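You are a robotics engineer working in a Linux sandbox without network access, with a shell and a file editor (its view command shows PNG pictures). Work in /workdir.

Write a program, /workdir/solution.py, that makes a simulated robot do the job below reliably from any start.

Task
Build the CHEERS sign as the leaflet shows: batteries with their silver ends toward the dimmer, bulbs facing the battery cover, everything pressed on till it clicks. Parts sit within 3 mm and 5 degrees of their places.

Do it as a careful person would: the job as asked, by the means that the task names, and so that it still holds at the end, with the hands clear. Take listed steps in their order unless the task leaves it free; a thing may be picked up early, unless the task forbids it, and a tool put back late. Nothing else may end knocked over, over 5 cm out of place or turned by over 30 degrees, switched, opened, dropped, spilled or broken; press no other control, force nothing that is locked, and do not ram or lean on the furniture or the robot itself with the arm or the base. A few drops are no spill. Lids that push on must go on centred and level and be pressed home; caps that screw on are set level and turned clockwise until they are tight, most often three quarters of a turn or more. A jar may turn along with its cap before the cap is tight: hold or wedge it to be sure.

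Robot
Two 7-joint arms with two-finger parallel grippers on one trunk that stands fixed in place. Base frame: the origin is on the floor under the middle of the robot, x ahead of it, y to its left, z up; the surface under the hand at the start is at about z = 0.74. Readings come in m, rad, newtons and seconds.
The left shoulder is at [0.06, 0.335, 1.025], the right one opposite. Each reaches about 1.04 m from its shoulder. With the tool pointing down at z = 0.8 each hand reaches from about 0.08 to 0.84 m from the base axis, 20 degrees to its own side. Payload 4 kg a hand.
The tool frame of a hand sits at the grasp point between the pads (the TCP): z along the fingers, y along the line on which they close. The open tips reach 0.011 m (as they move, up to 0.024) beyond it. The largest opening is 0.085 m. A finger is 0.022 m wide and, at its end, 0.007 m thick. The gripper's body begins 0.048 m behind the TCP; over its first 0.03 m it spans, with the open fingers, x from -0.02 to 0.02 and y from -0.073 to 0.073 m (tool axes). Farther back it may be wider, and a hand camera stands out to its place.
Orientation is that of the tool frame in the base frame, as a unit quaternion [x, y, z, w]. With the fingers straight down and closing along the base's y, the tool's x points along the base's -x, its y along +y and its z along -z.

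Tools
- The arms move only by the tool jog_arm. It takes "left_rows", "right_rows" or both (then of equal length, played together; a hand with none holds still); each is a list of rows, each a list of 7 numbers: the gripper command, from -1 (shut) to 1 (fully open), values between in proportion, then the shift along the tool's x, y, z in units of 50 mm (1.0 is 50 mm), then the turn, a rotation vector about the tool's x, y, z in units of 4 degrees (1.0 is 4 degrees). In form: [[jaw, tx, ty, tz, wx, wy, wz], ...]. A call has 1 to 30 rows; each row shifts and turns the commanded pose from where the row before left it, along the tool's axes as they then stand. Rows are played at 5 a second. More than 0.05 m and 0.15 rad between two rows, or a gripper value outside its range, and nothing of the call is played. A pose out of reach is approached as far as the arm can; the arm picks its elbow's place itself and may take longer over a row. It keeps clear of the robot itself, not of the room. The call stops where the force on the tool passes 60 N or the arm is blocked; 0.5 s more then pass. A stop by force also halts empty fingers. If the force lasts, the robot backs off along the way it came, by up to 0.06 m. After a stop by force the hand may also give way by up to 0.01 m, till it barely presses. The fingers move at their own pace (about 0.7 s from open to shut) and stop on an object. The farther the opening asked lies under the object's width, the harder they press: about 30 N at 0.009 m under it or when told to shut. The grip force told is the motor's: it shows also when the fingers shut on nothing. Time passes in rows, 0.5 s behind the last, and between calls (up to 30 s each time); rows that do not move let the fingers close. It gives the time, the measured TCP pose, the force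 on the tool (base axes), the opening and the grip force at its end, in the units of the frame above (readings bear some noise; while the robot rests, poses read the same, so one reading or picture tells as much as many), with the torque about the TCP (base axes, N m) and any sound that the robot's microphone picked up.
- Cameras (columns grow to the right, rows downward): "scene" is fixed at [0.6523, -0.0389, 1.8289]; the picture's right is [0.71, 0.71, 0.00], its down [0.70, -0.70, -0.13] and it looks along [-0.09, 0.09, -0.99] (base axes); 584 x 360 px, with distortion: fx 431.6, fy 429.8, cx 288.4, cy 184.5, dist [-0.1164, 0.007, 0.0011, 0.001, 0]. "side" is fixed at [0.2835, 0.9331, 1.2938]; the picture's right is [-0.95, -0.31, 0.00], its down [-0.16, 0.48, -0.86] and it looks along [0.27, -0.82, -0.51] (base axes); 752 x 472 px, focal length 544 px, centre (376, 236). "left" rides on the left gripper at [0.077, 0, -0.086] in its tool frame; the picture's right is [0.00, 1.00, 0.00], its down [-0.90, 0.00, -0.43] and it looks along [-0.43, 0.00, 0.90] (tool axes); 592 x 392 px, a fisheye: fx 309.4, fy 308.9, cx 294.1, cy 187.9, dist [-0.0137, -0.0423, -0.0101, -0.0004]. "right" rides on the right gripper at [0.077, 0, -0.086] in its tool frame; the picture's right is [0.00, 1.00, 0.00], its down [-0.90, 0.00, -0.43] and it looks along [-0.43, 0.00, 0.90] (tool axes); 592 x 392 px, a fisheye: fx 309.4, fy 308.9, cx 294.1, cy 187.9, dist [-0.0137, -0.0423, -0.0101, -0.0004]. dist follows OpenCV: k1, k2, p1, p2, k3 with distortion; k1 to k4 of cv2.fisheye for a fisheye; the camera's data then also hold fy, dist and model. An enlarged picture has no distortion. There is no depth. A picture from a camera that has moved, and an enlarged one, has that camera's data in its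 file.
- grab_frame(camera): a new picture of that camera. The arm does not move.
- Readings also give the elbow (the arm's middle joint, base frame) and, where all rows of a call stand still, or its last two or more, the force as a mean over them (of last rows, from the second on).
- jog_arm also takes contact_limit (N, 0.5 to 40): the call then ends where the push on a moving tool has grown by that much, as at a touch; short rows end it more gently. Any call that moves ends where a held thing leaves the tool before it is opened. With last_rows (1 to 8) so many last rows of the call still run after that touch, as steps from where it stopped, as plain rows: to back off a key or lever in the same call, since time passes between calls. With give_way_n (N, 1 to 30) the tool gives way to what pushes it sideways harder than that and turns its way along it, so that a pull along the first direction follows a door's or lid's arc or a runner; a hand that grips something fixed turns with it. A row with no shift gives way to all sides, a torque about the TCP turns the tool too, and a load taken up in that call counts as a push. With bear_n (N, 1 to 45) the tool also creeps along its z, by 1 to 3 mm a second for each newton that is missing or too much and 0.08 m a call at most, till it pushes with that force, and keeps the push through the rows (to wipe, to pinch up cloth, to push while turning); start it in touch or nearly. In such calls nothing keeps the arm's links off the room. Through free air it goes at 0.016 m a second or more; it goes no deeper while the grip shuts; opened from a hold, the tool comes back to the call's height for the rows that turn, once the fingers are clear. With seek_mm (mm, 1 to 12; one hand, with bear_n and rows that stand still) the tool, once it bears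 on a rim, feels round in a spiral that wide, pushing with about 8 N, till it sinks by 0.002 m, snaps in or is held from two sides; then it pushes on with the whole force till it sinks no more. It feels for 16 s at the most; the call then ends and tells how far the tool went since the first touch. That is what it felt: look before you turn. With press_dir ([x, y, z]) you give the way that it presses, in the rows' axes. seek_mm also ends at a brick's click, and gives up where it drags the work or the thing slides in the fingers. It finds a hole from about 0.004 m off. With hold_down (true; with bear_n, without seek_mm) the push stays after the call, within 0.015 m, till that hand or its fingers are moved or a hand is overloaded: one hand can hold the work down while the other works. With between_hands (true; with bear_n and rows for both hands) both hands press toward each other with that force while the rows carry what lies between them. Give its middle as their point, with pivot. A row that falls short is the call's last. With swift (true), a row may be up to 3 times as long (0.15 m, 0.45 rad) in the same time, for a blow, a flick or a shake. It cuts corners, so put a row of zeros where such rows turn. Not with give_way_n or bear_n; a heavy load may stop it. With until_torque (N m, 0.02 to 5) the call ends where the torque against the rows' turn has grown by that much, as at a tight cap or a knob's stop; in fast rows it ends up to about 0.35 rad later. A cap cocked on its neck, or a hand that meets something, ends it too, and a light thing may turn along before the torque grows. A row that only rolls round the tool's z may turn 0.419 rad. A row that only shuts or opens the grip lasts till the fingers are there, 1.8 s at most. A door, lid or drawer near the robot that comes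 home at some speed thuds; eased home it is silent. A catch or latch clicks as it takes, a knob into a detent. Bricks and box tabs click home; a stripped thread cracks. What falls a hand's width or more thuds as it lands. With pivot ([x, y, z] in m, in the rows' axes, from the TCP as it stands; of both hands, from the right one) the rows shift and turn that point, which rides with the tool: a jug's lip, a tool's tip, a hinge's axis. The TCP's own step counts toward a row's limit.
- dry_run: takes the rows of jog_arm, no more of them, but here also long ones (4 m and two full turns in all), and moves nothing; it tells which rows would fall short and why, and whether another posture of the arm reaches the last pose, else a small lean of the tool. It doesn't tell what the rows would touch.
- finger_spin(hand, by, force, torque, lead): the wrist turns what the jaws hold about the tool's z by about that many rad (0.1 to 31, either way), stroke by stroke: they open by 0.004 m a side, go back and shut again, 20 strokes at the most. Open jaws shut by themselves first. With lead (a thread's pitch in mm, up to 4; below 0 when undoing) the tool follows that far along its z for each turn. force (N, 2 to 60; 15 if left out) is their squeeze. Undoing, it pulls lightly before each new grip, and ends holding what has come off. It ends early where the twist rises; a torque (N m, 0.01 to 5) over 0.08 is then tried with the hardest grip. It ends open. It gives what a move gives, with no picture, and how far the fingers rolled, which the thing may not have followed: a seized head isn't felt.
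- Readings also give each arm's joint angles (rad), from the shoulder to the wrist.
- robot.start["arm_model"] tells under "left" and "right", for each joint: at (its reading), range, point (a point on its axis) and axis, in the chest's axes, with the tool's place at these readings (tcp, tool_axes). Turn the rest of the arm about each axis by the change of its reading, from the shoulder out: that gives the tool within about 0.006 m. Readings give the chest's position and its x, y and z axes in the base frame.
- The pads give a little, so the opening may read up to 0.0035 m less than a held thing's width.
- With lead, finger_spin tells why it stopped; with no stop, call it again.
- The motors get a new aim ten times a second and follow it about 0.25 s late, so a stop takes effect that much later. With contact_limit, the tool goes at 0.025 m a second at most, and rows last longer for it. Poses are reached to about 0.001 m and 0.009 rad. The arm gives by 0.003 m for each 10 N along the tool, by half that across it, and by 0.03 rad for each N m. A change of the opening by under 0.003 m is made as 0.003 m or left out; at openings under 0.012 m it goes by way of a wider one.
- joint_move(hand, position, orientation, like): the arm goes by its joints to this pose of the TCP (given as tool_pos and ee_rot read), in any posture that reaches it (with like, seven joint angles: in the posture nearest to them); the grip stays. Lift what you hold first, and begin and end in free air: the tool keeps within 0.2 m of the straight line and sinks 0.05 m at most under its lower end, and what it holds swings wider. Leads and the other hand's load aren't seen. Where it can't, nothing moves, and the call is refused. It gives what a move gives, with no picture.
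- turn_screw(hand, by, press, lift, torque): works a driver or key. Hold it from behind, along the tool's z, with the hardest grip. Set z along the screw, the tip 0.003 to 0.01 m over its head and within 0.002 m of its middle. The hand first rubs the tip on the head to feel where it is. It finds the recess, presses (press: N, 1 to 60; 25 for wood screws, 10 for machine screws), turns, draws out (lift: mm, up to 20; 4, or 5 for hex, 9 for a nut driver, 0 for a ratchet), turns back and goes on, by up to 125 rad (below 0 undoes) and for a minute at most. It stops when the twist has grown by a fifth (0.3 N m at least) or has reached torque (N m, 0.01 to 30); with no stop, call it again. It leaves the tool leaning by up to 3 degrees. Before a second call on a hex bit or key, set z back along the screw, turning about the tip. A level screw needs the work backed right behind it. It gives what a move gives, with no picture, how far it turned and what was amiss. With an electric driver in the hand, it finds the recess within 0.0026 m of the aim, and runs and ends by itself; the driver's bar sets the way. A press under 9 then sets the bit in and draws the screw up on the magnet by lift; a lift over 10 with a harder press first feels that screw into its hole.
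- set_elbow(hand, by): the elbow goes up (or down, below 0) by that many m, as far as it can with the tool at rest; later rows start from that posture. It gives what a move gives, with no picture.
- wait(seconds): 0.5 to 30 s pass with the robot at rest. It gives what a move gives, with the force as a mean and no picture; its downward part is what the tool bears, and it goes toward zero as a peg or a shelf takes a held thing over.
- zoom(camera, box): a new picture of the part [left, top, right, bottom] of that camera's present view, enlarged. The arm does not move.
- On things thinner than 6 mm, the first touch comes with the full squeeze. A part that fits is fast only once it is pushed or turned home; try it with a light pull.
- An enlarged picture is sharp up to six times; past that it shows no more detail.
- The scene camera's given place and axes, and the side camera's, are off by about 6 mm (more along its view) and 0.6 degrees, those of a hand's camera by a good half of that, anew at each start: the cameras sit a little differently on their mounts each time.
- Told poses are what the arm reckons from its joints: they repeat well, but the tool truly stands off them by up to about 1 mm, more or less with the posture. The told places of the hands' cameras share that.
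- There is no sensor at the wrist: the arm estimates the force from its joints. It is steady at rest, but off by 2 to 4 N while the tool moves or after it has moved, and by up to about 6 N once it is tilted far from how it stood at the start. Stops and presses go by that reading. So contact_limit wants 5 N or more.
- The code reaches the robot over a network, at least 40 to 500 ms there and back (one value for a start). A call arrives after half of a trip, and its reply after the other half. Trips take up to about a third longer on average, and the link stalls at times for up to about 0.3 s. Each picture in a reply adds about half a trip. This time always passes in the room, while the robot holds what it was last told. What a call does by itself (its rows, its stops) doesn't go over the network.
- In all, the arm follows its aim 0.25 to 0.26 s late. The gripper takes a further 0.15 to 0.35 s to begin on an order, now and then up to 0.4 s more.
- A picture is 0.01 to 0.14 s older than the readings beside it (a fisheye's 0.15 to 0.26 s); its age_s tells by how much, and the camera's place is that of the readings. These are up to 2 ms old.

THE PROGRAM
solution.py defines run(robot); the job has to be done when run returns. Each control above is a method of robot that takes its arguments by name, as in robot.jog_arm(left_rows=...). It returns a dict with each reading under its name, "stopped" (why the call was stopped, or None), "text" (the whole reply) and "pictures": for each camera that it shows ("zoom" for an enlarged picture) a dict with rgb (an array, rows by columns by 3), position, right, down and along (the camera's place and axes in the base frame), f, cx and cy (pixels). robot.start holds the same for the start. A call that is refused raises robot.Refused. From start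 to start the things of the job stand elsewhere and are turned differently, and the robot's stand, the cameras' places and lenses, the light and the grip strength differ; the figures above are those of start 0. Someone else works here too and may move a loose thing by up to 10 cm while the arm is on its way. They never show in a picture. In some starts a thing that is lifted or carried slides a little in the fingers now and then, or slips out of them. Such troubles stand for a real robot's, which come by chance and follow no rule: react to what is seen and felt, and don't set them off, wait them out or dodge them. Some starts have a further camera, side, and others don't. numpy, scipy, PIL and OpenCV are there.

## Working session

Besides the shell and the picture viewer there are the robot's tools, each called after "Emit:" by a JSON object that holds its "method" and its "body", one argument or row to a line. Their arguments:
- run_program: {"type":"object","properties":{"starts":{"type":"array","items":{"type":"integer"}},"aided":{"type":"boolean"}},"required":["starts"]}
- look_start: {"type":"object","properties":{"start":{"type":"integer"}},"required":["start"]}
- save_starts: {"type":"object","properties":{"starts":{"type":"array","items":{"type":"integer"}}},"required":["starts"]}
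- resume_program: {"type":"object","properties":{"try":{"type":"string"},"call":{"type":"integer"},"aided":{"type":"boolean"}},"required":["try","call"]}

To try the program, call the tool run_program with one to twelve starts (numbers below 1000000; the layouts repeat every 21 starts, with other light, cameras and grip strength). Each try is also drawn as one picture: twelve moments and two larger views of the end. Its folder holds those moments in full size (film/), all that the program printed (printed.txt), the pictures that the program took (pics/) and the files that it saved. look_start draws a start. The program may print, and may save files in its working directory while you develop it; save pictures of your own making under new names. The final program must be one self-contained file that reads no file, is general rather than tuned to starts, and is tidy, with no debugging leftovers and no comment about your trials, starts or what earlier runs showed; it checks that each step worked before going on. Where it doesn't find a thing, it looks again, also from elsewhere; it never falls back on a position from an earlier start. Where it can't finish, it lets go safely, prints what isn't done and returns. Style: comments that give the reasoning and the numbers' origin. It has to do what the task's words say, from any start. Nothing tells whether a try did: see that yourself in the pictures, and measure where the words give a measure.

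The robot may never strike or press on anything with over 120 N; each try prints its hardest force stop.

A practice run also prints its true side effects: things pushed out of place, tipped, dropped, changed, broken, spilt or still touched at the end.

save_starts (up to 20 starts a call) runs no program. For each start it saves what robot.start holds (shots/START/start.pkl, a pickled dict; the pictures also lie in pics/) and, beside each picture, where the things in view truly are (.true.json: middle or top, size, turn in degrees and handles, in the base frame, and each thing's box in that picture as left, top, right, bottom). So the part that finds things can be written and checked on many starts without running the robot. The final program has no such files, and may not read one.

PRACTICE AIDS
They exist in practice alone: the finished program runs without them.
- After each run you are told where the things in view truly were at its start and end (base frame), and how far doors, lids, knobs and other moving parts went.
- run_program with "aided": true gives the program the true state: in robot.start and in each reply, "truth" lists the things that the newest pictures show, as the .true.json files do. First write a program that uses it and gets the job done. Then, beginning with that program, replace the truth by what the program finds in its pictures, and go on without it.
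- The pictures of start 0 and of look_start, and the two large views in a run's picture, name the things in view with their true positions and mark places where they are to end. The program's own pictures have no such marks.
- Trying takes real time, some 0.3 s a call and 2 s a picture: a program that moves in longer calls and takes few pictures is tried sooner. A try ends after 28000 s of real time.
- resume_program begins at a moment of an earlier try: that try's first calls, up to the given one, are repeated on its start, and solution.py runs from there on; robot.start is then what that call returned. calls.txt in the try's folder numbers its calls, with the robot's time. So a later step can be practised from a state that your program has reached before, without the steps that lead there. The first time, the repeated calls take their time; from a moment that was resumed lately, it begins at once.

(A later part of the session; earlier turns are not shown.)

```bash
cd /workdir && cat src/p3_vision.py
```

```text
# ------------------------------------------------------------------------------------------
# Seeing. The shapes are drawn into a picture and compared with it: coarsely by their colours,
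# then finely by their edges.
# ------------------------------------------------------------------------------------------

# Typical colours as red, green and blue relative to the table's, in the order of the names.
SHADES = np.array([(0.9, 0.9, 0.9), (1.03, 0.82, 0.27), (0.26, 0.67, 0.39), (0.29, 0.41, 0.68),
                   (0.22, 0.22, 0.21), (0.43, 0.31, 0.24), (1.15, 1.14, 1.11), (0.7, 0.7, 0.68),
                   (0.85, 0.68, 0.46), (0.91, 0.75, 0.38), (1, 1, 1)])
# What a colour (the row) may pass for in glare or in deep shadow.
LOOKALIKES = np.eye(len(SHADES), dtype=bool)
LOOKALIKES[BLACK, GREY] = LOOKALIKES[YELLOW, TAN] = LOOKALIKES[BROWN, [BLACK, GREY, TAN]] = True
# The colour by which each kind is looked for.
SOUGHT = {YELLOW: ("C", "H", "E", "R", "S"), GREEN: ("shamrock",), BLUE: ("battery",),
          TAN: ("rest",), BLACK: ("cover",), CREAM: ("knob",)}
COLOURS = {kind: colour for colour, kinds in SOUGHT.items() for kind in kinds}


def tones(rgb):
    """Brightness, which shadows change and so counts less, and two hues, which they leave."""
    red, green, blue = np.moveaxis(np.log(rgb + 0.03), -1, 0)
    return np.stack([0.2 * (red + green + blue), red - blue, green - (red + blue) / 2], -1)


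def balanced(rgb):
    """The picture divided by the table's colour, which takes out cast, exposure and vignette."""
    rgb = rgb.astype(np.float32)
    small = cv2.resize(rgb, None, fx=0.125, fy=0.125, interpolation=cv2.INTER_AREA)
    light, pale = small.mean(2), np.ptp(small, axis=2) < 0.3 * small.max(2)
    if pale.sum() < 50:
        return rgb / max(rgb.max(), 1)
    table = pale & (light > 0.75 * np.percentile(light[pale], 90))
    white = np.median(small[table], 0)
    table &= np.ptp(small / white, axis=2) < 0.12
    weight = cv2.GaussianBlur(table.astype(np.float32), (0, 0), 7)[..., None]
    local = (cv2.GaussianBlur(small * table[..., None], (0, 0), 7) + 0.02 * white) / (weight + 0.02)
    return rgb / cv2.resize(np.maximum(local, 1), rgb.shape[1::-1])


def classify(rgb):
    """A colour name for each pixel. Glare adds white and shadow darkens, but neither changes the
    hue much: red is at -24 degrees, brown -8, tan 4, yellow 12, green 110 and blue -170."""
    red, green, blue = np.moveaxis(cv2.GaussianBlur(rgb, (0, 0), 1.0), -1, 0)
    light, warm, lime = (red + green + blue) / 3, red - blue, green - (red + blue) / 2
    hue = np.digitize(np.degrees(np.arctan2(lime, warm)), (-70, -17, -1.5, 6.5, 50, 150))
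    chroma = np.hypot(warm, lime)
    vivid = np.array([BLUE, BROWN, BROWN, TAN, YELLOW, GREEN, BLUE], np.uint8)[hue]
    # Wood is never as saturated as a letter: its chroma stays under 0.85 of its lightness. The red
    # groove in a letter's front counts as the letter. Its chroma is 0.2 to 0.5; dark wood has less
    # than 0.28, and less than 0.17 where it looks as red.
    vivid[np.isin(hue, (1, 3)) & (chroma > 0.85 * light)
          | (vivid == BROWN) & (chroma > np.where(hue == 1, 0.19, 0.31))] = YELLOW
    # Yellow has to be strong, since a letter also tints the table in its gaps. Glare may halve
    # that over a whole face; so does the blur along an edge, but only a few pixels wide.
    needed = 0.04 + light * np.array([0.15, 0.09, 0.09, 0.25, 0.4, 0.15, 0.15])[hue]
    washed = opened(np.isin(vivid, (YELLOW, GREEN)) & (light > 0.75) & (abs(chroma / needed - 0.85) < 0.3), 5)
    # Grey is deep shadow, or black with glare on it. Cream is 7 to 25 % lighter than the table round it.
    neutral = np.array([BLACK, GREY, TABLE], np.uint8)[np.digitize(light, (0.36, 0.62))]
    around = cv2.medianBlur(np.clip(200 * light, 0, 200).astype(np.uint8), 81) / 200
    neutral[light > 1.06 * np.maximum(around, 0.8)] = CREAM
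    return np.where((chroma > needed) | washed, vivid, neutral)


def without_bulbs(colours, scale):
    """Bulbs count as their figure, whose strokes they would else cut in two. One covers some 50 mm2,
    its halo may look brown (but is narrower than wood), and the rim beside it blurs to tan.
    scale is in pixels for each mm."""
    brown, near = colours == BROWN, grown(colours == YELLOW, int(3 * scale))
    colours[brown & near & ~opened(brown, int(5 * scale) | 1)] = YELLOW
    for colour in (YELLOW, GREEN):
        rim = LOOKALIKES[colour, colours]
        colours[plugged(rim, 70 * scale ** 2) & ~rim & grown(colours == colour, int(4 * scale))] = colour
    return colours


def opened(mask, pixels):
    """A mask without its parts that are thinner than so many pixels."""
    return cv2.morphologyEx(mask.astype(np.uint8), cv2.MORPH_OPEN, np.ones((pixels, pixels))) > 0


def plugged(mask, area):
    """A mask with its holes filled, up to an area in pixels."""
    _, labels, stats, _ = cv2.connectedComponentsWithStats((~mask).astype(np.uint8), connectivity=4)
    return mask | (stats[labels, cv2.CC_STAT_AREA] < area)


def grown(mask, pixels):
    disc = cv2.getStructuringElement(cv2.MORPH_ELLIPSE, (2 * pixels + 1, 2 * pixels + 1))
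    return cv2.dilate(mask.astype(np.uint8), disc) > 0


def fill(canvas, outline, value):
    cv2.fillConvexPoly(canvas, np.round(outline * 16).astype(np.int32), value, shift=4)


class View:
    """One enlarged (so undistorted) picture from a hand's camera."""

    def __init__(self, picture, tool, mount, blinds):
        """The camera is taken to ride on the tool's pose, so that what it measures is true relative
        to the fingers in any posture. blinds are the robot's own solids."""
        self.tool, self.mount = tool, mount
        self.focal, self.centre = picture["f"], np.array([picture["cx"], picture["cy"]])
        self.rgb = balanced(picture["rgb"])
        self.colours = without_bulbs(classify(self.rgb), self.focal / (self.camera[2, 3] - TABLE_Z))
        blind = np.zeros_like(self.colours)
        for _, _, outline in self.silhouettes([(UNKNOWN, solid) for solid in blinds], np.eye(4)):
            fill(blind, outline, 1)
        self.blind = grown(blind, 3)
        self.fringe = grown(np.pad(self.blind[1:-1, 1:-1], 1, constant_values=True), 4)

    @property
    def camera(self):
        return self.tool @ self.mount.pose

    def distance(self, thing):
        return norm(thing.middle - self.camera[:3, 3])

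    def pixels(self, points, pose=UPRIGHT):
        local = carry(inv(self.camera) @ pose, points)
        return self.focal * local[:, :2] / np.maximum(local[:, 2:], 1) + self.centre

    def ray(self, pixel):
        return self.camera[:3, :3] @ np.r_[(pixel - self.centre) / self.focal, 1]

    def ground(self, pixel, height):
        """Where a pixel's ray meets a level plane."""
        ray = self.ray(pixel)
        return self.camera[:3, 3] + ray * (height - self.camera[2, 3]) / min(ray[2], -1e-3)

    def read(self, image, pixels, outside):
        column, row = np.round(pixels).astype(int).T
        inside = (column >= 0) & (row >= 0) & (column < image.shape[1]) & (row < image.shape[0])
        return np.where(inside, image[row * inside, column * inside], outside)

    def shows_whole(self, thing):
        return not self.read(self.fringe, self.pixels(thing_skin(thing.kind), thing.pose), True).any()

    def silhouettes(self, solids, pose):
        """Colour, corners and pixels of each solid's outline, the hindmost solid first."""
        seen_from = inv(self.camera) @ pose
        if solids[-1][0] == CREAM:
            solids = [(colour, corners) for colour, corners in solids
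                      if colour != CREAM or (corners.mean(0) - KNOB.mean(0)) @ pose[2, :3] > 3]
        elif inv(seen_from)[2, 3] < solids[0][1][:, 2].max():
            solids = solids[::-1]
        for colour, corners in solids:
            # What lies less than 25 mm ahead of the lens is cut off.
            depth = corners @ seen_from[2, :3] + seen_from[2, 3] - 25
            front = depth > 0
            if not front.any():
                continue
            if not front.all():
                share = depth[front, None] / (depth[front, None] - depth[~front])
                cuts = corners[front, None] + share[..., None] * (corners[~front] - corners[front, None])
                corners = np.vstack([corners[front], cuts.reshape(-1, 3)])
            local = carry(seen_from, corners)
            pixels = self.focal * local[:, :2] / local[:, 2:] + self.centre
            hull = cv2.convexHull(pixels.astype(np.float32), returnPoints=False).ravel()
            yield colour, corners[hull], pixels[hull]

    def drawing(self, things):
        """The colour that each pixel should have, and the index of the thing that it shows."""
        base = next((thing for thing in things if thing.kind == "base"), None)

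        def layer(thing):
            if thing.kind == "rest":
                return 0, 0
            if thing is base or thing.kind == "cover" and thing.seat is not None:
                return 2, thing is not base
            behind = False
            if base:   # the base hides what lies beyond the face of it that is turned away
                point, eye = carry(inv(base.pose), np.array([thing.middle, self.camera[:3, 3]]))
                nearest = np.clip(point, (-225, -50, 0), (225, 50, BASE_TOP))
                behind = (eye - nearest) @ (point - nearest) < 0
            return (1 if behind else 3), -self.distance(thing)

        colours, owners = np.zeros_like(self.colours), np.full_like(self.colours, 255)
        for thing in sorted(things, key=layer):
            for colour, _, outline in self.silhouettes(SHAPES[thing.kind], thing.pose):
                fill(colours, outline, colour)
                fill(owners, outline, things.index(thing))
        colours[self.blind], owners[self.blind] = UNKNOWN, 254
        return colours, owners

    def rim(self, thing, things, drawing):
        """Points every 2 mm along the thing's visible edges, with the edges' outward normals in
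        the picture and the step in tone that is expected across them."""
        found = [(np.zeros((0, 3)), np.zeros((0, 2)), np.zeros(0, int))]
        for colour, corners, pixels in self.silhouettes(SHAPES[thing.kind], thing.pose):
            sides, steps = np.roll(corners, -1, 0) - corners, np.roll(pixels, -1, 0) - pixels
            run = np.r_[0, np.cumsum(norm(sides))]
            marks = np.arange(1, run[-1], 2.0)
            side = np.searchsorted(run, marks) - 1
            points = corners[side] + sides[side] * ((marks - run[side]) / norm(sides[side]))[:, None]
            normals = steps[side] @ [[0, -1], [1, 0]] / (norm(steps[side])[:, None] + 1e-9)
            found.append((points, normals, np.full(len(side), colour)))
        points, normals, inner = map(np.concatenate, zip(*found))
        colours, owners = drawing
        pixels = self.pixels(points, thing.pose)
        outer = self.read(colours, pixels + 2.5 * normals, UNKNOWN)
        keep = ((self.read(colours, pixels - 2 * normals, UNKNOWN) == inner) & (inner != UNKNOWN)
                & (self.read(owners, pixels - 2 * normals, 255) == things.index(thing))
                & (outer != inner) & (outer != UNKNOWN)
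                & ~((inner == GREY) & (outer == TABLE)))   # grey on the table looks like shadow
        if thing.kind == "base":
            # A side that is seen within 20 degrees of edge-on mirrors the table, and hides its lower edge.
            side = ((pixels - self.pixels(points + (0, 0, BASE_TOP), thing.pose)) * normals).sum(1)
            keep &= (points[:, 2] > 2) | (side * self.distance(thing) > 9 * self.focal)
        return points[keep], normals[keep], tones(SHADES[inner[keep]]) - tones(SHADES[outer[keep]])

    def edges(self, pixels, normals, contrast, span):
        """How far along its normal each edge truly lies, within span pixels; nan if unseen."""
        if not len(pixels):
            return np.zeros(0)
        steps = np.arange(-span - 3, span + 4)
        grid = (pixels[:, None] + steps[:, None] * normals[:, None]).astype(np.float32)
        along = (normals @ [[0, 1], [-1, 0]]).astype(np.float32)[:, None]
        profile = sum(cv2.remap(self.rgb, grid + k * along, None, cv2.INTER_LINEAR,
                                borderMode=cv2.BORDER_REPLICATE) for k in (-1, 0, 1)) / 3
        tone = np.einsum("nsc,nc->ns", tones(profile), contrast) / norm(contrast)[:, None] ** 2
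        drop = tone[:, 1:-5] + tone[:, 2:-4] - tone[:, 4:-2] - tone[:, 5:-1]
        best = np.argmax(np.sqrt(np.maximum(drop, 0)) * (1 - 0.3 * (steps[3:-3] / span) ** 2), 1)
        # The fraction of a pixel comes from the plain colours: the logarithm would bias it.
        rows = np.arange(len(pixels))
        window = profile[rows[:, None], best[:, None] + np.arange(7)]
        slope = np.einsum("nsc,nc->ns", np.diff(window, axis=1), window[:, -1] - window[:, 0])
        slope = np.maximum(slope, 1e-6) ** 2
        offset = best - span + slope @ np.arange(-2.5, 3) / slope.sum(1)
        return np.where(drop[rows, best] > 0.4, offset, np.nan)

    def lengthwise_error(self, base, things, reach):
        """Most of the base's edges fit just as well when it is shifted along its length, so adjust()
        may overlook that. This is the shift, up to reach, that clearly suits the other edges best."""
        points, normals, contrast = self.rim(base, things, self.drawing(things))
        step = self.pixels(points + (1, 0, 0), base.pose) - self.pixels(points, base.pose)
        gain = abs((step * normals).sum(1))   # pixels for each mm
        cross = gain > 0.7 * norm(step)
        if not cross.any():
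            return 0
        points, normals, contrast, slack = points[cross], normals[cross], contrast[cross], 1.5 * gain[cross]
        shifts, span = np.arange(-reach, reach + 1, 2), int(np.median(slack)) + 2
        misses = [self.edges(self.pixels(points + (dx, 0, 0), base.pose), normals, contrast, span)
                  for dx in shifts]
        met = (np.abs(misses) < slack).sum(1)
        return shifts[np.argmax(met)] if met.max() > 1.5 * met[abs(shifts) < 5].max() + 15 else 0

    def judge(self, thing, things):
        """The share of the thing that is in sight, and how well the picture bears it out (0..1)."""
        colours, owners = drawing = self.drawing(things)
        mine = owners == things.index(thing)
        probes = self.pixels(skin(*BOUNDS[thing.kind], 12), thing.pose)
        in_sight = np.isin(self.read(owners, probes, 254), (255, things.index(thing))).mean()
        points, normals, contrast = self.rim(thing, things, drawing)
        if len(points) < 8:
            return 0.0, 0.0
        pixels = self.pixels(points, thing.pose)
        slack = 1 + 0.8 * self.focal / self.distance(thing)
        on_edge = np.mean(abs(self.edges(pixels, normals, contrast, int(slack) + 2)) < slack)
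        # Its colours must be where they are drawn, and not in its gaps: a C also fits on an E.
        box = np.zeros_like(colours)
        for _, _, outline in self.silhouettes([(UNKNOWN, block(*BOUNDS[thing.kind]))], thing.pose):
            fill(box, outline, 1)
        telling = mine & ~np.isin(colours, (GREY, UNKNOWN, BRASS))
        spilt = (box > 0) & (owners == 255) & (self.colours == YELLOW)
        coloured = (telling & LOOKALIKES[colours, self.colours]).sum() / max((telling | spilt).sum(), 1)
        if thing.kind == "knob":   # less than half of it may be lit, so its outline has to tell
            return in_sight, min(2.5 * coloured, on_edge)
        return in_sight, min(coloured, on_edge + 0.15)

    def presence(self, thing, things):
        """The share of a thing's main colour that is there, whatever its outline."""
        colours, owners = self.drawing(things)
        mine = (owners == things.index(thing)) & (colours == COLOURS[thing.kind])
        return LOOKALIKES[colours, self.colours][mine].sum() / max(mine.sum(), 1)

    def silver_ridge(self, pose):
        """How much lighter than both its flanks a battery's silver end is: 0.1 to 1 if it is
        there, and about 0 for the bare table, even in a shadow."""
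        across = np.cross(pose[:3, 2], pose[:3, 3] - self.camera[:3, 3])
        offsets = np.arange(-9, 9.1, 0.5)[:, None] * across / norm(across)
        grid = np.array([self.pixels(pose[:3, 3] + z * pose[:3, 2] + offsets) for z in range(14, 23)])
        if self.read(self.blind, grid[:, 10:-10].reshape(-1, 2), True).any():
            return np.nan
        light = np.log(np.median(cv2.remap(self.rgb.mean(2), grid.astype(np.float32), None, cv2.INTER_LINEAR,
                                           borderMode=cv2.BORDER_REPLICATE), 0) + 0.03)
        flanks = np.maximum(np.minimum.accumulate(light), np.minimum.accumulate(light[::-1])[::-1])
        return (light - flanks)[7:-7].max()

    def whiteness(self, points, pose):
        image = np.where(self.blind, np.nan, cv2.GaussianBlur(self.rgb.min(2), (0, 0), 1) + 0.01)
        return self.read(image, self.pixels(points, pose), np.nan)

    def right_way_round(self, thing):
        """1 if the thing is the way round that its pose has it, -1 if its marking is on the other
        side, 0 if this view doesn't tell."""
        if thing.kind == "battery":
            lead = self.silver_ridge(thing.pose) - self.silver_ridge(thing.pose @ REVERSALS["battery"])
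            return int(lead > 0.06) - int(lead < -0.06)
        if thing.kind not in (*FIGURES, "knob"):
            return 1
        eye = (self.camera[:3, 3] - thing.middle) @ thing.pose[:3, :3] / self.distance(thing)
        if thing.kind == "knob":
            # Its top is plain, while the shaft's hole makes the middle of its underside dark.
            end = [BOUNDS["knob"][2, int(eye[2] > 0)]]
            middle, ring = (self.whiteness(rod(2, (0, 0), radius, end), thing.pose) for radius in (1.5, 7.5))
            shade = np.percentile(middle, 25) / np.median(ring)
            return int(np.sign(eye[2])) * (abs(eye[2]) > 0.45) * (int(shade > 0.9) - int(shade < 0.75))
        # A bulb is three times as white as the face round it. Glare on a plain back is smooth.
        face = np.array([(x, BODY[int(eye[1] > 0)], z) for x, z in BULB_LINES[thing.kind]])
        around = [self.whiteness(face + offset, thing.pose) for offset in block((-4, 4), [0], (-4, 4))]
        peaks = self.whiteness(face, thing.pose) / np.max(around, 0)
        if abs(eye[1]) < 0.65 or np.isnan(peaks).mean() > 0.3:   # over 50 degrees aside, or hidden
            return 0
        dotted = np.nanpercentile(peaks, 90)
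        return -int(np.sign(eye[1])) * (int(dotted > 1.6) - int(dotted < 1.15))


@dataclass
class Freedom:
    """Lets adjust() move an item's pose; spread is the expected error along and about the
    axes of frame, in mm and degrees."""
    item: object
    frame: np.ndarray
    spread: tuple


def sliding(thing, mm=20.0, degrees=20.0):
    return Freedom(thing, shift(*thing.middle), (mm, mm, 0, 0, 0, degrees))


def adjust(views, things, freedoms, spans):
    """Move poses till their edges lie on the pictures' edges, seeking these over ever smaller
    spans (in mm). Returns the mean miss in pixels, with misses capped at 2."""
    starts = [freedom.item.pose for freedom in freedoms]
    spread = np.concatenate([freedom.spread for freedom in freedoms]).astype(float)
    free = np.flatnonzero(spread)
    movers = [freedom.item for freedom in freedoms if freedom.item in things]
    riders = [(thing, base) for base in movers if base.kind == "base"
              for thing in things if thing.seat is not None]
    movers += [thing for thing, _ in riders]

    def apply(values):
        steps = np.zeros(len(spread))
        steps[free] = values * spread[free]
        for freedom, start, step in zip(freedoms, starts, steps.reshape(-1, 6)):
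            freedom.item.pose = freedom.frame @ twist(step) @ inv(freedom.frame) @ start
        for thing, base in riders:
            thing.pose = base.pose @ thing.seat

    def misses(values):
        apply(values)
        return np.concatenate([(view.pixels(points, thing.pose) * normals).sum(1) - found
                               for view, thing, points, normals, found, _ in matches])

    values = np.zeros(len(free))
    for span in spans:
        matches = []
        for view in views:
            drawing = view.drawing(things)
            for thing in movers:
                points, normals, contrast = view.rim(thing, things, drawing)
                pixels = view.pixels(points, thing.pose)
                reach = int(np.clip(span * view.focal / view.distance(thing), 2, 60))
                found = (pixels * normals).sum(1) + view.edges(pixels, normals, contrast, reach)
                matches.append((view, thing, points, normals, found, np.full(len(found), reach)))
        scale = np.maximum(0.7, np.concatenate([match[-1] for match in matches]) / 4)
        miss = misses(values)
        seen = np.isfinite(miss)
        slopes = np.array([misses(values + 1e-4 * step) - miss for step in np.eye(len(free))]).T[seen] * 1e4
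        change = np.zeros(len(free))
        for _ in range(6):
            # Neighbouring points err alike, so each counts as if it were three times as noisy.
            weight = 1 / (scale[seen] ** 2 + (miss[seen] + slopes @ change) ** 2) / 9
            change = -np.linalg.solve(slopes.T * weight @ slopes + np.eye(len(free)),
                                      slopes.T * weight @ miss[seen] + values)
        values = values + change
        miss = misses(values)
    return np.fmin(abs(miss), 2).mean() if len(miss) else 2.0


def best_matches(view, evidence, blob, rests, count=7):
    """Things that cover a blob of pixels, each with its score relative to the first and best.
    evidence names each pixel's colour, or UNKNOWN; rests gives the kinds and poses to be tried."""
    rows, columns = np.nonzero(blob)
    centre, first = np.array([columns.mean(), rows.mean()]), next(iter(rests))
    spot = view.ground(centre, TABLE_Z + min(Thing(first, rest).middle[2] for rest in rests[first]))
    size = view.focal * LENGTHS[first] / norm(spot - view.camera[:3, 3])
    zoom = 40 / size   # the thing is drawn some 40 pixels long, on a square of 80
    margin = int(np.clip(zoom * max(np.ptp(rows), np.ptp(columns)) / 2 - 10, 8, 40))
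    side = 80 + 2 * margin
    patch = cv2.warpAffine(evidence, np.c_[zoom * np.eye(2), side / 2 - zoom * centre], (side, side),
                           flags=cv2.INTER_NEAREST, borderValue=UNKNOWN)
    names = sorted({colour for colour, _ in SHAPES[first]} - {GREY, UNKNOWN})
    votes = np.dstack([np.select([patch == name, (patch == GREY) & (name == BLACK), patch == UNKNOWN],
                                 [1, 0.2, -0.1], -1) for name in names]).astype(np.float32)

    def trial(kind, rest, yaw, at):
        pose = shift(at[0], at[1], TABLE_Z) @ turn("z", yaw) @ rest
        middle = Thing(kind, pose).middle
        origin = view.pixels(middle)[0]
        sketch = np.zeros((80, 80), np.uint8)
        for colour, _, outline in view.silhouettes(SHAPES[kind], pose):
            fill(sketch, zoom * (outline - origin) + 40, colour)
        template = np.dstack([sketch == name for name in names]).astype(np.float32)
        _, score, _, where = cv2.minMaxLoc(cv2.matchTemplate(votes, template, cv2.TM_CCORR))
        return score, kind, rest, yaw, view.ground(centre + (np.array(where) - margin) / zoom, middle[2])

    def score(result):
        return result[0]

    coarse = []
    for kind, poses in rests.items():
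        for rest in poses:
            at = view.ground(centre, TABLE_Z + Thing(kind, rest).middle[2])
            period = SYMMETRY.get(kind, 360) if abs(rest[2, 2]) > 0.99 else 180 if kind == "knob" else 360
            for yaws in np.array_split(np.arange(0, period, 12), 2):
                coarse.append(max((trial(kind, rest, yaw, at) for yaw in yaws), key=score))
    fine = sorted((max((trial(kind, rest, yaw + more, at) for more in range(-9, 10, 3)), key=score)
                   for _, kind, rest, yaw, at in sorted(coarse, key=score)[-count:]), key=score, reverse=True)
    return [(points / max(fine[0][0], 1), Thing(kind, shift(at[0], at[1], TABLE_Z) @ turn("z", yaw) @ rest))
            for points, kind, rest, yaw, at in fine]
```

```bash
cd /workdir && cat src/p4_table.py src/p5_arm.py
```

```text
def centroid(blob):
    return np.argwhere(blob).mean(0)[::-1]


def crossing(rays):
    """The point that is nearest to some rays, each given by its origin and its direction."""
    across = [np.eye(3) - np.outer(along, along) / (along @ along) for _, along in rays]
    return np.linalg.lstsq(sum(across), sum(part @ origin for part, (origin, _) in zip(across, rays)))[0]


def shared_marks(first, second):
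    """The places of the printed marks that two views both show."""
    sift = cv2.SIFT_create(3000)
    (marks_1, looks_1), (marks_2, looks_2) = (
        sift.detectAndCompute(np.clip(180 * view.rgb.mean(2), 0, 255).astype(np.uint8),
                              (~view.blind).astype(np.uint8)) for view in (first, second))
    if min(len(marks_1), len(marks_2)) < 2:
        return
    eyes = np.array([view.camera[:3, 3] for view in (first, second)])
    for match, runner_up in cv2.BFMatcher().knnMatch(looks_1, looks_2, k=2):
        if match.distance < 0.8 * runner_up.distance:
            rays = np.array([first.ray(marks_1[match.queryIdx].pt), second.ray(marks_2[match.trainIdx].pt)])
            lengths = np.linalg.lstsq(np.c_[rays[0], -rays[1]], eyes[1] - eyes[0])[0]
            ends = eyes + lengths[:, None] * rays
            if norm(ends[0] - ends[1]) < 3:
                yield ends.mean(0)


def sighted_leaflet(views, base):
    """The leaflet, from its print as seen in a row of views; None if it isn't seen."""
    points = [point - base.pose[:3, 3] for pair in itertools.pairwise(views) for point in shared_marks(*pair)]
    # It stands behind the base, and is the only thing there that is higher than the parts.
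    x, y, z = np.reshape(points, (-1, 3)).T
    foot = x - z * np.tan(np.radians(27))
    keep = (z > 35) & (z < 280) & (foot > 120) & (foot < 450) & (abs(y) < 400)
    for tolerance in (50, 25, 12):
        if keep.sum() < 12:
            return None
        line = np.polyfit(y[keep], foot[keep], 1)
        keep &= abs(np.polyval(line, y) - foot) < tolerance
    level = y + line[0] * z * np.tan(np.radians(27))
    middle = np.percentile(level[keep], (1, 99)).mean()
    return Thing("leaflet", shift(*base.pose[:2, 3], TABLE_Z) @ shift(np.polyval(line, middle), middle)
                 @ turn("z", -90 - np.degrees(np.arctan(line[0]))))


class Table:
    """What is known about the things on the table. Every picture brings it up to date."""

    # The least and greatest area, in mm2, of a blob that is followed up: from about a quarter of
    # the thing's own, to several things in a heap. Large cream blobs are just light on the table.
    AREAS = {TAN: (1500, 9000), YELLOW: (250, 15000), GREEN: (350, 6000), BLUE: (180, 2500),
             BLACK: (2200, 16000), CREAM: (130, 700)}
    # Matches as View.judge() gives them: a right pose scores about 0.9, a wrong one under 0.5.
    SURE, LIKELY = 0.8, 0.6
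    # Where parts can lie, in x and y from the base: the table's edges are 345 before it and 660 to
    # each side. What stands more than 380 behind it is out of reach, and no part of the kit.
    TOP = (-338, 380), (-645, 645)

    def __init__(self, kinds):
        self.wanted = Counter(kinds)   # the parts that are still to be fitted
        self.things = []
        self.base = None
        self.carried = None   # the thing that is in a hand
        self.last_seen = {}   # for each kind, where one went missing
        self.puzzles = []     # colour and place of each blob that nothing explains well

    def loose(self, kind=None):
        return [thing for thing in self.things if thing.kind in PINCHES and thing.seat is None
                and kind in (None, thing.kind)]

    def lacking(self):
        """The kinds of which fewer are known than are still wanted."""
        return self.wanted - Counter(thing.kind for thing in self.loose() if thing.match > self.LIKELY)

    def forget(self, thing):
        self.things.remove(thing)
        self.last_seen[thing.kind] = thing.middle

    def fix(self, thing, seat):
        """From now on a part rides with the base. The batteries vanish under their cover."""
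        thing.seat, thing.match = seat, 1
        self.wanted[thing.kind] -= 1
        if thing.kind == "cover":
            self.things = [other for other in self.things if other.kind != "battery"]
        self.carry_fitted()

    def carry_fitted(self):
        for thing in self.things:
            if thing.seat is not None:
                thing.pose = self.base.pose @ thing.seat

    def find_base(self, view):
        """Take the base from a view that shows all of it. Returns whether it was there."""
        for blob in self.blobs(view, view.colours == BROWN, (8000, 70000), whole=False)[:3]:
            evidence = np.where(view.blind, UNKNOWN, view.colours).astype(np.uint8)
            _, base = best_matches(view, evidence, blob, {"base": RESTS["base"]})[0]
            scene = [base] + [replace(thing, pose=base.pose @ thing.seat)
                              for thing in self.things if thing.seat is not None]
            for spans in ((15, 10, 6), (5, 3, 2)):
                base.pose = base.pose @ shift(view.lengthwise_error(base, [base], 70))
                adjust([view], scene, [Freedom(base, shift(*base.middle), (30, 30, 5, 0, 0, 10))], spans)
            in_sight, match = view.judge(base, scene)
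            if in_sight > 0.7 and match > self.LIKELY:
                if self.base is None:
                    self.base = base
                    self.things.append(base)
                self.base.pose = raised(base.pose, TABLE_Z - base.pose[2, 3])
                self.carry_fitted()
                return True
        return False

    def follow_base(self, view):
        """Measure the base again where it shows. Returns False if it has gone from its place."""
        grazing = slant(view.camera) > 50   # its varnish then mirrors the room
        if grazing or view.distance(self.base) > 600 or view.judge(self.base, self.things)[0] < 0.08:
            return True
        before = self.base.pose
        self.base.pose = before @ shift(view.lengthwise_error(self.base, self.things, 26))   # half a socket
        self.carry_fitted()
        adjust([view], self.things, [sliding(self.base, 4, 1)], (9, 5, 3, 1.5, 1))
        in_sight, match = view.judge(self.base, self.things)
        if match < self.LIKELY:
            self.base.pose = before
        self.carry_fitted()
        return match > 0.5 or in_sight < 0.12

    def update(self, view):
        """Measure the loose things in sight, forget those that have gone, and add new ones."""
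        doubted = []
        for thing in sorted(self.things, key=view.distance):
            if (thing.kind not in COLOURS or thing.seat is not None or thing is self.carried
                    or not self.well_placed(view, thing.middle) or view.judge(thing, self.things)[0] < 0.7):
                continue
            pose, match = thing.pose, thing.match
            self.measure(view, thing, (6, 16))
            if thing.match < self.LIKELY:
                thing.pose = pose
                if view.presence(thing, self.things) < 0.3:
                    self.forget(thing)
                    continue
            if not view.shows_whole(thing):
                thing.match = max(thing.match, match)
            elif thing.match < self.SURE:
                self.things.remove(thing)
                doubted.append(thing)
        known, counts = len(self.things), self.wanted + Counter(["rest"])
        for colour, kinds in SOUGHT.items():
            kinds = [kind for kind in kinds if counts[kind]]
            # Light and shade can mimic the knob and the cover, so they are sought only while in doubt.
            if kinds and not (colour in (CREAM, BLACK) and any(it.match > 0.75 for it in self.loose(*kinds))):
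                self.discover(view, colour, kinds)
        # What fits poorly is kept, as something is there, unless a thing that fits clearly better has
        # been found in its place, in a view that can tell the two apart.
        newcomers = self.things[known:]
        for thing in doubted:
            rivals = [new for new in newcomers if new in self.things
                      and norm(new.middle - thing.middle) < 0.6 * min(LENGTHS[new.kind], LENGTHS[thing.kind])]
            firm = thing.sided and thing.match > self.LIKELY
            if not any(new.match > thing.match + 0.05 and (new.sided or not firm) for new in rivals):
                self.things = [other for other in self.things if other not in rivals] + [thing]
        # A doubtful thing that is one more than the kit has is a mistake.
        for thing in sorted(self.things, key=lambda thing: -thing.match):
            if thing.kind in COLOURS and thing.seat is None:
                counts[thing.kind] -= 1
                if counts[thing.kind] < 0 and thing.match < 0.72 and thing is not self.carried:
                    self.things.remove(thing)
        self.rename()

    def rename(self):
        """Letters that don't lie flat look much alike, so one too many is then one that is missing."""
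        for thing in reversed(self.loose()):
            missing = [kind for kind in self.lacking() if COLOURS[kind] == COLOURS[thing.kind] == YELLOW]
            if (missing and len(self.loose(thing.kind)) > self.wanted[thing.kind]
                    and abs(thing.pose[2, 1]) < 0.9 and thing is not self.carried):
                thing.kind, thing.sided = missing[0], 0

    @staticmethod
    def well_placed(view, point):
        """Near enough, and seen steeply enough, to tell a part by its outline."""
        line = view.camera[:3, 3] - point
        return norm(line) < 600 and line[2] > (0.45 if norm(line) < 280 else 0.6) * norm(line)

    def measure(self, view, thing, reaches=(6,)):
        """Fit a thing to a view, seeking its edges within each of the reaches (in mm) till it fits
        well. One picture tells heights and slopes badly, so the thing is taken to lie flat on what
        is under it, till several views show otherwise."""
        on_base = not thing.askew and self.settle(view, thing)
        start, fits = thing.pose, []
        for reach in reaches:
            thing.pose = start
            spans = [span for span in (16, 10, 6, 3, 1.5, 1) if span <= reach]
            adjust([view], self.things, [sliding(thing)], spans)
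            fits.append((view.judge(thing, self.things)[1], thing.pose))
            if fits[0][0] > self.SURE:
                break
        thing.match, thing.pose = max(fits, key=lambda fit: fit[0])
        # Little is flat on the base, and a knob on its side looks alike whichever way it points.
        if on_base or thing.kind == "knob" and abs(thing.pose[2, 2]) < 0.5:
            thing.match = min(thing.match, 0.7)
        if thing.match > self.LIKELY:
            self.tell_side(view, thing)

    @staticmethod
    def tell_side(view, thing):
        """The views vote on which way round a thing is; the nearer one is, the more it counts."""
        thing.sided += view.right_way_round(thing) * (200 / view.distance(thing)) ** 2
        if thing.sided < 0:
            thing.pose, thing.sided = thing.pose @ REVERSALS[thing.kind], -thing.sided

    def support(self, thing):
        """The height of what a thing is over: the table, the cell rest or the base."""
        for height, kind in ((BASE_TOP, "base"), (BOUNDS["rest"][2, 1], "rest")):
            for other in self.things:
                if other.kind == kind and thing.kind != "rest":
                    points = carry(inv(other.pose) @ thing.pose, thing_skin(thing.kind))
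                    if (abs(points[:, :2]) < BOUNDS[kind][:2, 1] - 3).all(1).mean() > 0.12:
                        return height
        return 0

    def settle(self, view, thing):
        """Move a thing onto its support along the line of sight, so that it keeps its place in the
        picture. Returns whether that is the base."""
        line, floor = view.camera[:3, 3] - thing.middle, self.support(thing)
        thing.pose = shift(*line * (TABLE_Z + floor - thing.bottom) / line[2]) @ thing.pose
        return floor == BASE_TOP

    def blobs(self, view, mask, areas, whole=True):
        """Patches of a mask that lie on the table, the largest first."""
        _, labels, stats, centres = cv2.connectedComponentsWithStats(opened(mask, 3).astype(np.uint8))
        found = []
        for label in 1 + np.argsort(-stats[1:, cv2.CC_STAT_AREA]):
            spot = view.ground(centres[label], TABLE_Z + 12)
            stretch = norm(view.ray(centres[label])) ** 3   # of areas toward the picture's edge
            scale = norm(spot - view.camera[:3, 3]) / view.focal
            area = stats[label, cv2.CC_STAT_AREA] * scale ** 2 / stretch
            if areas[0] < area < areas[1] and (self.base is None or self.covers(spot)):
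                blob = labels == label
                if not whole or self.well_placed(view, spot) and not (blob & view.fringe).any():
                    found.append(blob)
        return found

    def covers(self, point):
        x, y = point[:2] - self.base.pose[:2, 3]
        return self.TOP[0][0] < x < self.TOP[0][1] and self.TOP[1][0] < y < self.TOP[1][1]

    def evidence(self, view, colour):
        """The picture's colours, with UNKNOWN wherever the known things account for them, and off the
        table, where the floor's tiles could pass for letters. Only the base and the rest are so dull
        that black or cream on them means anything."""
        drawn, owners = view.drawing(self.things)
        beneath = [i for i, thing in enumerate(self.things)
                   if thing.kind in ("base", "rest") or colour not in (BLACK, CREAM)]
        covered = (np.isin(owners, beneath) & ~grown(np.isin(drawn, (colour, BRASS, UNKNOWN)), 3)
                   & ~LOOKALIKES[drawn, view.colours] | (drawn == BROWN) & (view.colours == BLACK))
        top, (near, _), sides = np.zeros_like(drawn), *self.TOP
        for _, _, outline in view.silhouettes([(TABLE, block((near, 900), sides, (0, 0.1)))],
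                                              shift(*self.base.pose[:3, 3])):
            fill(top, outline, 1)
        return np.where(grown(owners != 255, 2) & ~covered | (top == 0), UNKNOWN, view.colours)

    def discover(self, view, colour, kinds):
        """Add the things of some kinds that explain a colour's blobs, the largest blob first."""
        tried, rests = np.zeros_like(view.blind), {kind: RESTS[kind] for kind in kinds}
        for _ in range(12):
            evidence = self.evidence(view, colour)
            blobs = self.blobs(view, (evidence == colour) & ~tried, self.AREAS[colour])
            if not blobs:
                return
            best, best_merit = None, 0
            for score, thing in best_matches(view, evidence, blobs[0], rests)[:5]:
                if score > best_merit:
                    self.things.append(thing)
                    self.measure(view, thing)
                    in_sight = view.judge(thing, self.things)[0]
                    self.things.remove(thing)
                    if in_sight > 0.6 and thing.match > self.LIKELY and score * thing.match > best_merit:
                        best, best_merit = thing, score * thing.match
            if best:
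                self.things.append(best)
            else:
                tried |= blobs[0]
            if not best or best.match < self.SURE:
                self.puzzles.append((colour, view.ground(centroid(blobs[0]), TABLE_Z + BASE_TOP)))

    def reconstruct(self, views, kind, place):
        """Make out a thing in any pose at all, from views of a place from different sides."""
        colour = COLOURS[kind]
        areas = np.multiply(self.AREAS[colour], (0.4, 2))
        doubted = [thing for thing in self.loose() if COLOURS[thing.kind] == colour
                   and thing.match < self.SURE and norm(thing.middle - place) < 50]
        self.things = [thing for thing in self.things if thing not in doubted]
        sightings = []
        for view in views:
            evidence = self.evidence(view, colour)
            blobs = self.blobs(view, evidence == colour, areas, whole=False)
            blobs = [blob for blob in blobs if norm(view.ground(centroid(blob), place[2]) - place) < 70]
            if blobs:
                sightings.append((view, evidence, blobs[0]))
        candidates = list(doubted)
        if len(sightings) > 1:
            middle = crossing([(view.camera[:3, 3], view.ray(centroid(blob))) for view, _, blob in sightings])
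            level = shift(z=np.clip(middle[2] - TABLE_Z, 7, 100))
            poses = {kind: [level @ pose @ shift(*-BOUNDS[kind].mean(1)) for pose in attitudes(kind)]}
            for sighting in sorted(sightings, key=lambda sighting: -sighting[2].sum())[:2]:
                candidates += [thing for _, thing in best_matches(*sighting, poses, 16)[:8]]
        for thing in candidates:
            scene = self.things + [thing]
            freedom = Freedom(thing, shift(*thing.middle), (8, 8, 8, 15, 15, 15))
            adjust(views, scene, [freedom], (9, 6, 4, 2, 1.5))
            shares, matches = np.transpose([view.judge(thing, scene) for view in views])
            thing.match = shares @ matches / max(shares.sum(), 1.2)
        best = max(candidates, key=lambda thing: thing.match, default=None)
        if best and best.match > self.LIKELY:
            self.things.append(best)
            for view in views:
                self.tell_side(view, best)
            self.lay_flat(best)
        for thing in self.loose(kind):
            thing.examined |= norm(thing.middle - place) < 50 or thing is best

    def lay_flat(self, thing):
        """Within 3 mm at its ends, or 5 degrees, of lying flat, a thing does lie flat."""
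        thing.askew, tolerance = True, max(5, np.degrees(6 / LENGTHS[thing.kind]))
        for rest, twin in itertools.product(RESTS[thing.kind], twins(thing.kind)):
            up = (thing.pose @ twin)[2, :3]
            if angle(up, rest[2, :3]) < tolerance and thing.bottom < TABLE_Z + 3:
                yaw = untwist(thing.pose @ twin @ inv(rest))[5]
                thing.pose, thing.askew = shift(*thing.middle[:2], TABLE_Z) @ turn("z", yaw) @ rest, False
                return


# ------------------------------------------------------------------------------------------
# An arm: its geometry, and the robot's controls in terms of poses.
# ------------------------------------------------------------------------------------------

class Setback(Exception):
    """A step did not work; the job looks again and plans anew."""


class Impasse(Exception):
    """Nothing is left to try."""


@dataclass
class Mount:
    pose: np.ndarray   # a camera's, in the tool's frame


class Arm:
    # The left arm as robot.start["arm_model"] describes it; the right arm is its mirror image.
    SHOULDER = np.array([60.0, 330.0, 1025.0])
    UPPER_ARM = np.array([0.0, 11.8, 420.8])
    FOREARM = np.array([0.0, -13.0, 314.3])
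    HAND = 309.5
    # The joints' ranges, less 0.2 rad for jog_arm to work in. The elbow (4th) and the wrist
    # (6th) also stay a little bent, since a straight one can't follow a line.
    LOWEST = np.array([-2.85, -2.0, -2.85, 0.35, -2.85, 0.3, -2.85])
    HIGHEST = np.array([2.85, 2.0, 2.85, 2.33, 2.85, 1.88, 2.85])
    SWIVELS = np.linspace(-1.2, 1.2, 13)   # the third joint's angles that are tried

    def __init__(self, robot, side):
        self.robot, self.side = robot, side
        self.mirror = np.diag([1.0, 1.0 if side == "left" else -1.0, 1.0, 1.0])
        self.shoulder = self.mirror[:3, :3] @ self.SHOULDER
        self.opening = 85.0    # as last asked for
        self.clicked = False   # whether a click has been heard since this was last cleared
        self.note(robot.start)
        picture = robot.start["pictures"][side]
        camera = shift(*1000 * np.array(picture["position"]))
        axes = np.c_[picture["right"], picture["down"], picture["along"]]
        camera[:3, :3] = Rotation.from_matrix(axes).as_matrix()   # told in few digits, so made square
        self.mount = Mount(inv(self.pose) @ camera)

    def note(self, reply):
        self.pose = shift(*1000 * np.array(reply[f"{self.side}_tool_pos"]))
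        self.pose[:3, :3] = Rotation.from_quat(reply[f"{self.side}_ee_rot"]).as_matrix()
        self.joints = np.array(reply[f"{self.side}_joint angles"])
        self.width = 1000 * reply[f"{self.side}_width"]
        heard = " ".join(re.findall(r"^heard.*", reply.get("text", ""), re.MULTILINE))
        for sound in re.findall("snap|click|pop", heard):
            self.clicked = sound != "pop"   # which is a catch that comes undone again
        return reply

    def chain(self, joints):
        """For rows of joint angles: the tool's poses, and ten points along the arm's links."""
        q = np.atleast_2d(joints).T
        upper = spin(2, -q[0]) @ spin(1, q[1])
        lower = upper @ spin(2, q[2]) @ spin(1, q[3])
        tools = np.tile(np.eye(4), (q.shape[1], 1, 1))
        tools[:, :3, :3] = lower @ spin(2, q[4]) @ spin(1, q[5]) @ spin(2, q[6] + np.pi)
        links = np.stack([upper @ self.UPPER_ARM, lower @ self.FOREARM, self.HAND * tools[:, :3, 2]], 1)
        points = self.SHOULDER + np.clip(np.arange(10)[:, None] / 3 - np.arange(3), 0, 1) @ links
        tools[:, :3, 3] = points[:, -1]
        return self.mirror @ tools @ self.mirror, points @ self.mirror[:3, :3]

    def postures(self, tool):
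        """Joint angles that give a tool pose, a row for each of SWIVELS; nan where none do."""
        tool, q3 = self.mirror @ tool @ self.mirror, self.SWIVELS
        wrist = tool[:3, 3] - self.HAND * tool[:3, 2] - self.SHOULDER
        (_, a1, l1), (_, a2, l2) = self.UPPER_ARM, self.FOREARM
        # The wrist's distance fixes the elbow, its height the second joint, its bearing the first.
        straight, aside = 2 * l1 * l2, 2 * a1 * l2 * np.sin(q3)
        rest = wrist @ wrist - a1 ** 2 - a2 ** 2 - l1 ** 2 - l2 ** 2 - 2 * a1 * a2 * np.cos(q3)
        with np.errstate(invalid="ignore"):
            q4 = np.arctan2(aside, straight) + np.arccos(rest / np.hypot(straight, aside))
            elbow = spin(2, q3) @ spin(1, q4)
            span = elbow @ self.FOREARM + self.UPPER_ARM
            q2 = np.arccos(wrist[2] / np.hypot(span[:, 0], span[:, 2])) - np.arctan2(span[:, 0], span[:, 2])
        span = np.einsum("nij,nj->ni", spin(1, q2), span)
        q1 = np.arctan2(span[:, 1], span[:, 0]) - np.arctan2(wrist[1], wrist[0])
        hand = np.swapaxes(spin(2, -q1) @ spin(1, q2) @ elbow, 1, 2) @ tool[:3, :3]
        joints = np.c_[q1, q2, q3, q4, np.arctan2(hand[:, 1, 2], hand[:, 0, 2]),
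                       np.arccos(np.clip(hand[:, 2, 2], -1, 1)), np.arctan2(-hand[:, 2, 1], hand[:, 2, 0])]
        joints[~((joints > self.LOWEST) & (joints < self.HIGHEST)).all(1)] = np.nan
        return joints

    def solids(self, whole):
        """What of this arm can block a camera's view: the fingers alone, or all of it."""
        tip = fingertip(self.width)
        boxes = finger_boxes(self.width, tip) + hand_boxes(self.width, tip)[:None if whole else 3]
        solids = [carry(self.pose, block(*box)) for box in boxes]
        if whole:
            points, cube = self.chain(self.joints)[1][0], block(*[(-60, 60)] * 3)
            solids += [np.vstack([a + cube, b + cube]) for a, b in zip(points[:8], points[1:9])]
        return solids

    def play(self, steps, **options):
        """Rows from steps of three shifts in mm and a turn in degrees, in the tool's axes."""
        rows = [[self.opening / 42.5 - 1, *np.divide(step, (50, 50, 50, 4, 4, 4))] for step in steps]
        return self.note(self.robot.jog_arm(**{f"{self.side}_rows": np.array(rows).tolist()}, **options))

    def jog(self, goal, stride=20.0, **options):
        """Go straight to a pose, from the measured one, in rows of about stride mm."""
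        way = untwist(inv(self.pose) @ goal)
        count = int(np.clip(np.ceil(max(norm(way[:3]) / stride, norm(way[3:]) / 5)), 1, 30))
        turned = Rotation.from_rotvec(np.outer(np.arange(count) / -count, way[3:]), degrees=True)
        return self.play(np.c_[turned.apply(way[:3]), np.tile(way[3:], (count, 1))] / count, **options)

    def swing(self, joints):
        """Go to a posture by turning all joints evenly. With a load, joint_move refuses some long
        ways but takes their halves."""
        tool = self.chain(joints)[0][0]
        try:
            return self.note(self.robot.joint_move(
                hand=self.side, position=(tool[:3, 3] / 1000).tolist(),
                orientation=Rotation.from_matrix(tool[:3, :3]).as_quat().tolist(), like=joints.tolist()))
        except self.robot.Refused:
            if abs(joints - self.joints).max() < 0.3:
                raise
        reply = self.swing((self.joints + joints) / 2)
        return reply if reply["stopped"] else self.swing(joints)

    def set_opening(self, opening):
        self.opening = float(np.clip(opening, 0, 85))
        self.play([np.zeros(6)])

    def press(self, force, **options):
        """Push straight down for 2 s, unless the click has come already."""
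        if not self.clicked:
            self.play(np.zeros((10, 6)), bear_n=force, press_dir=(-self.pose[2, :3]).tolist(), **options)
```

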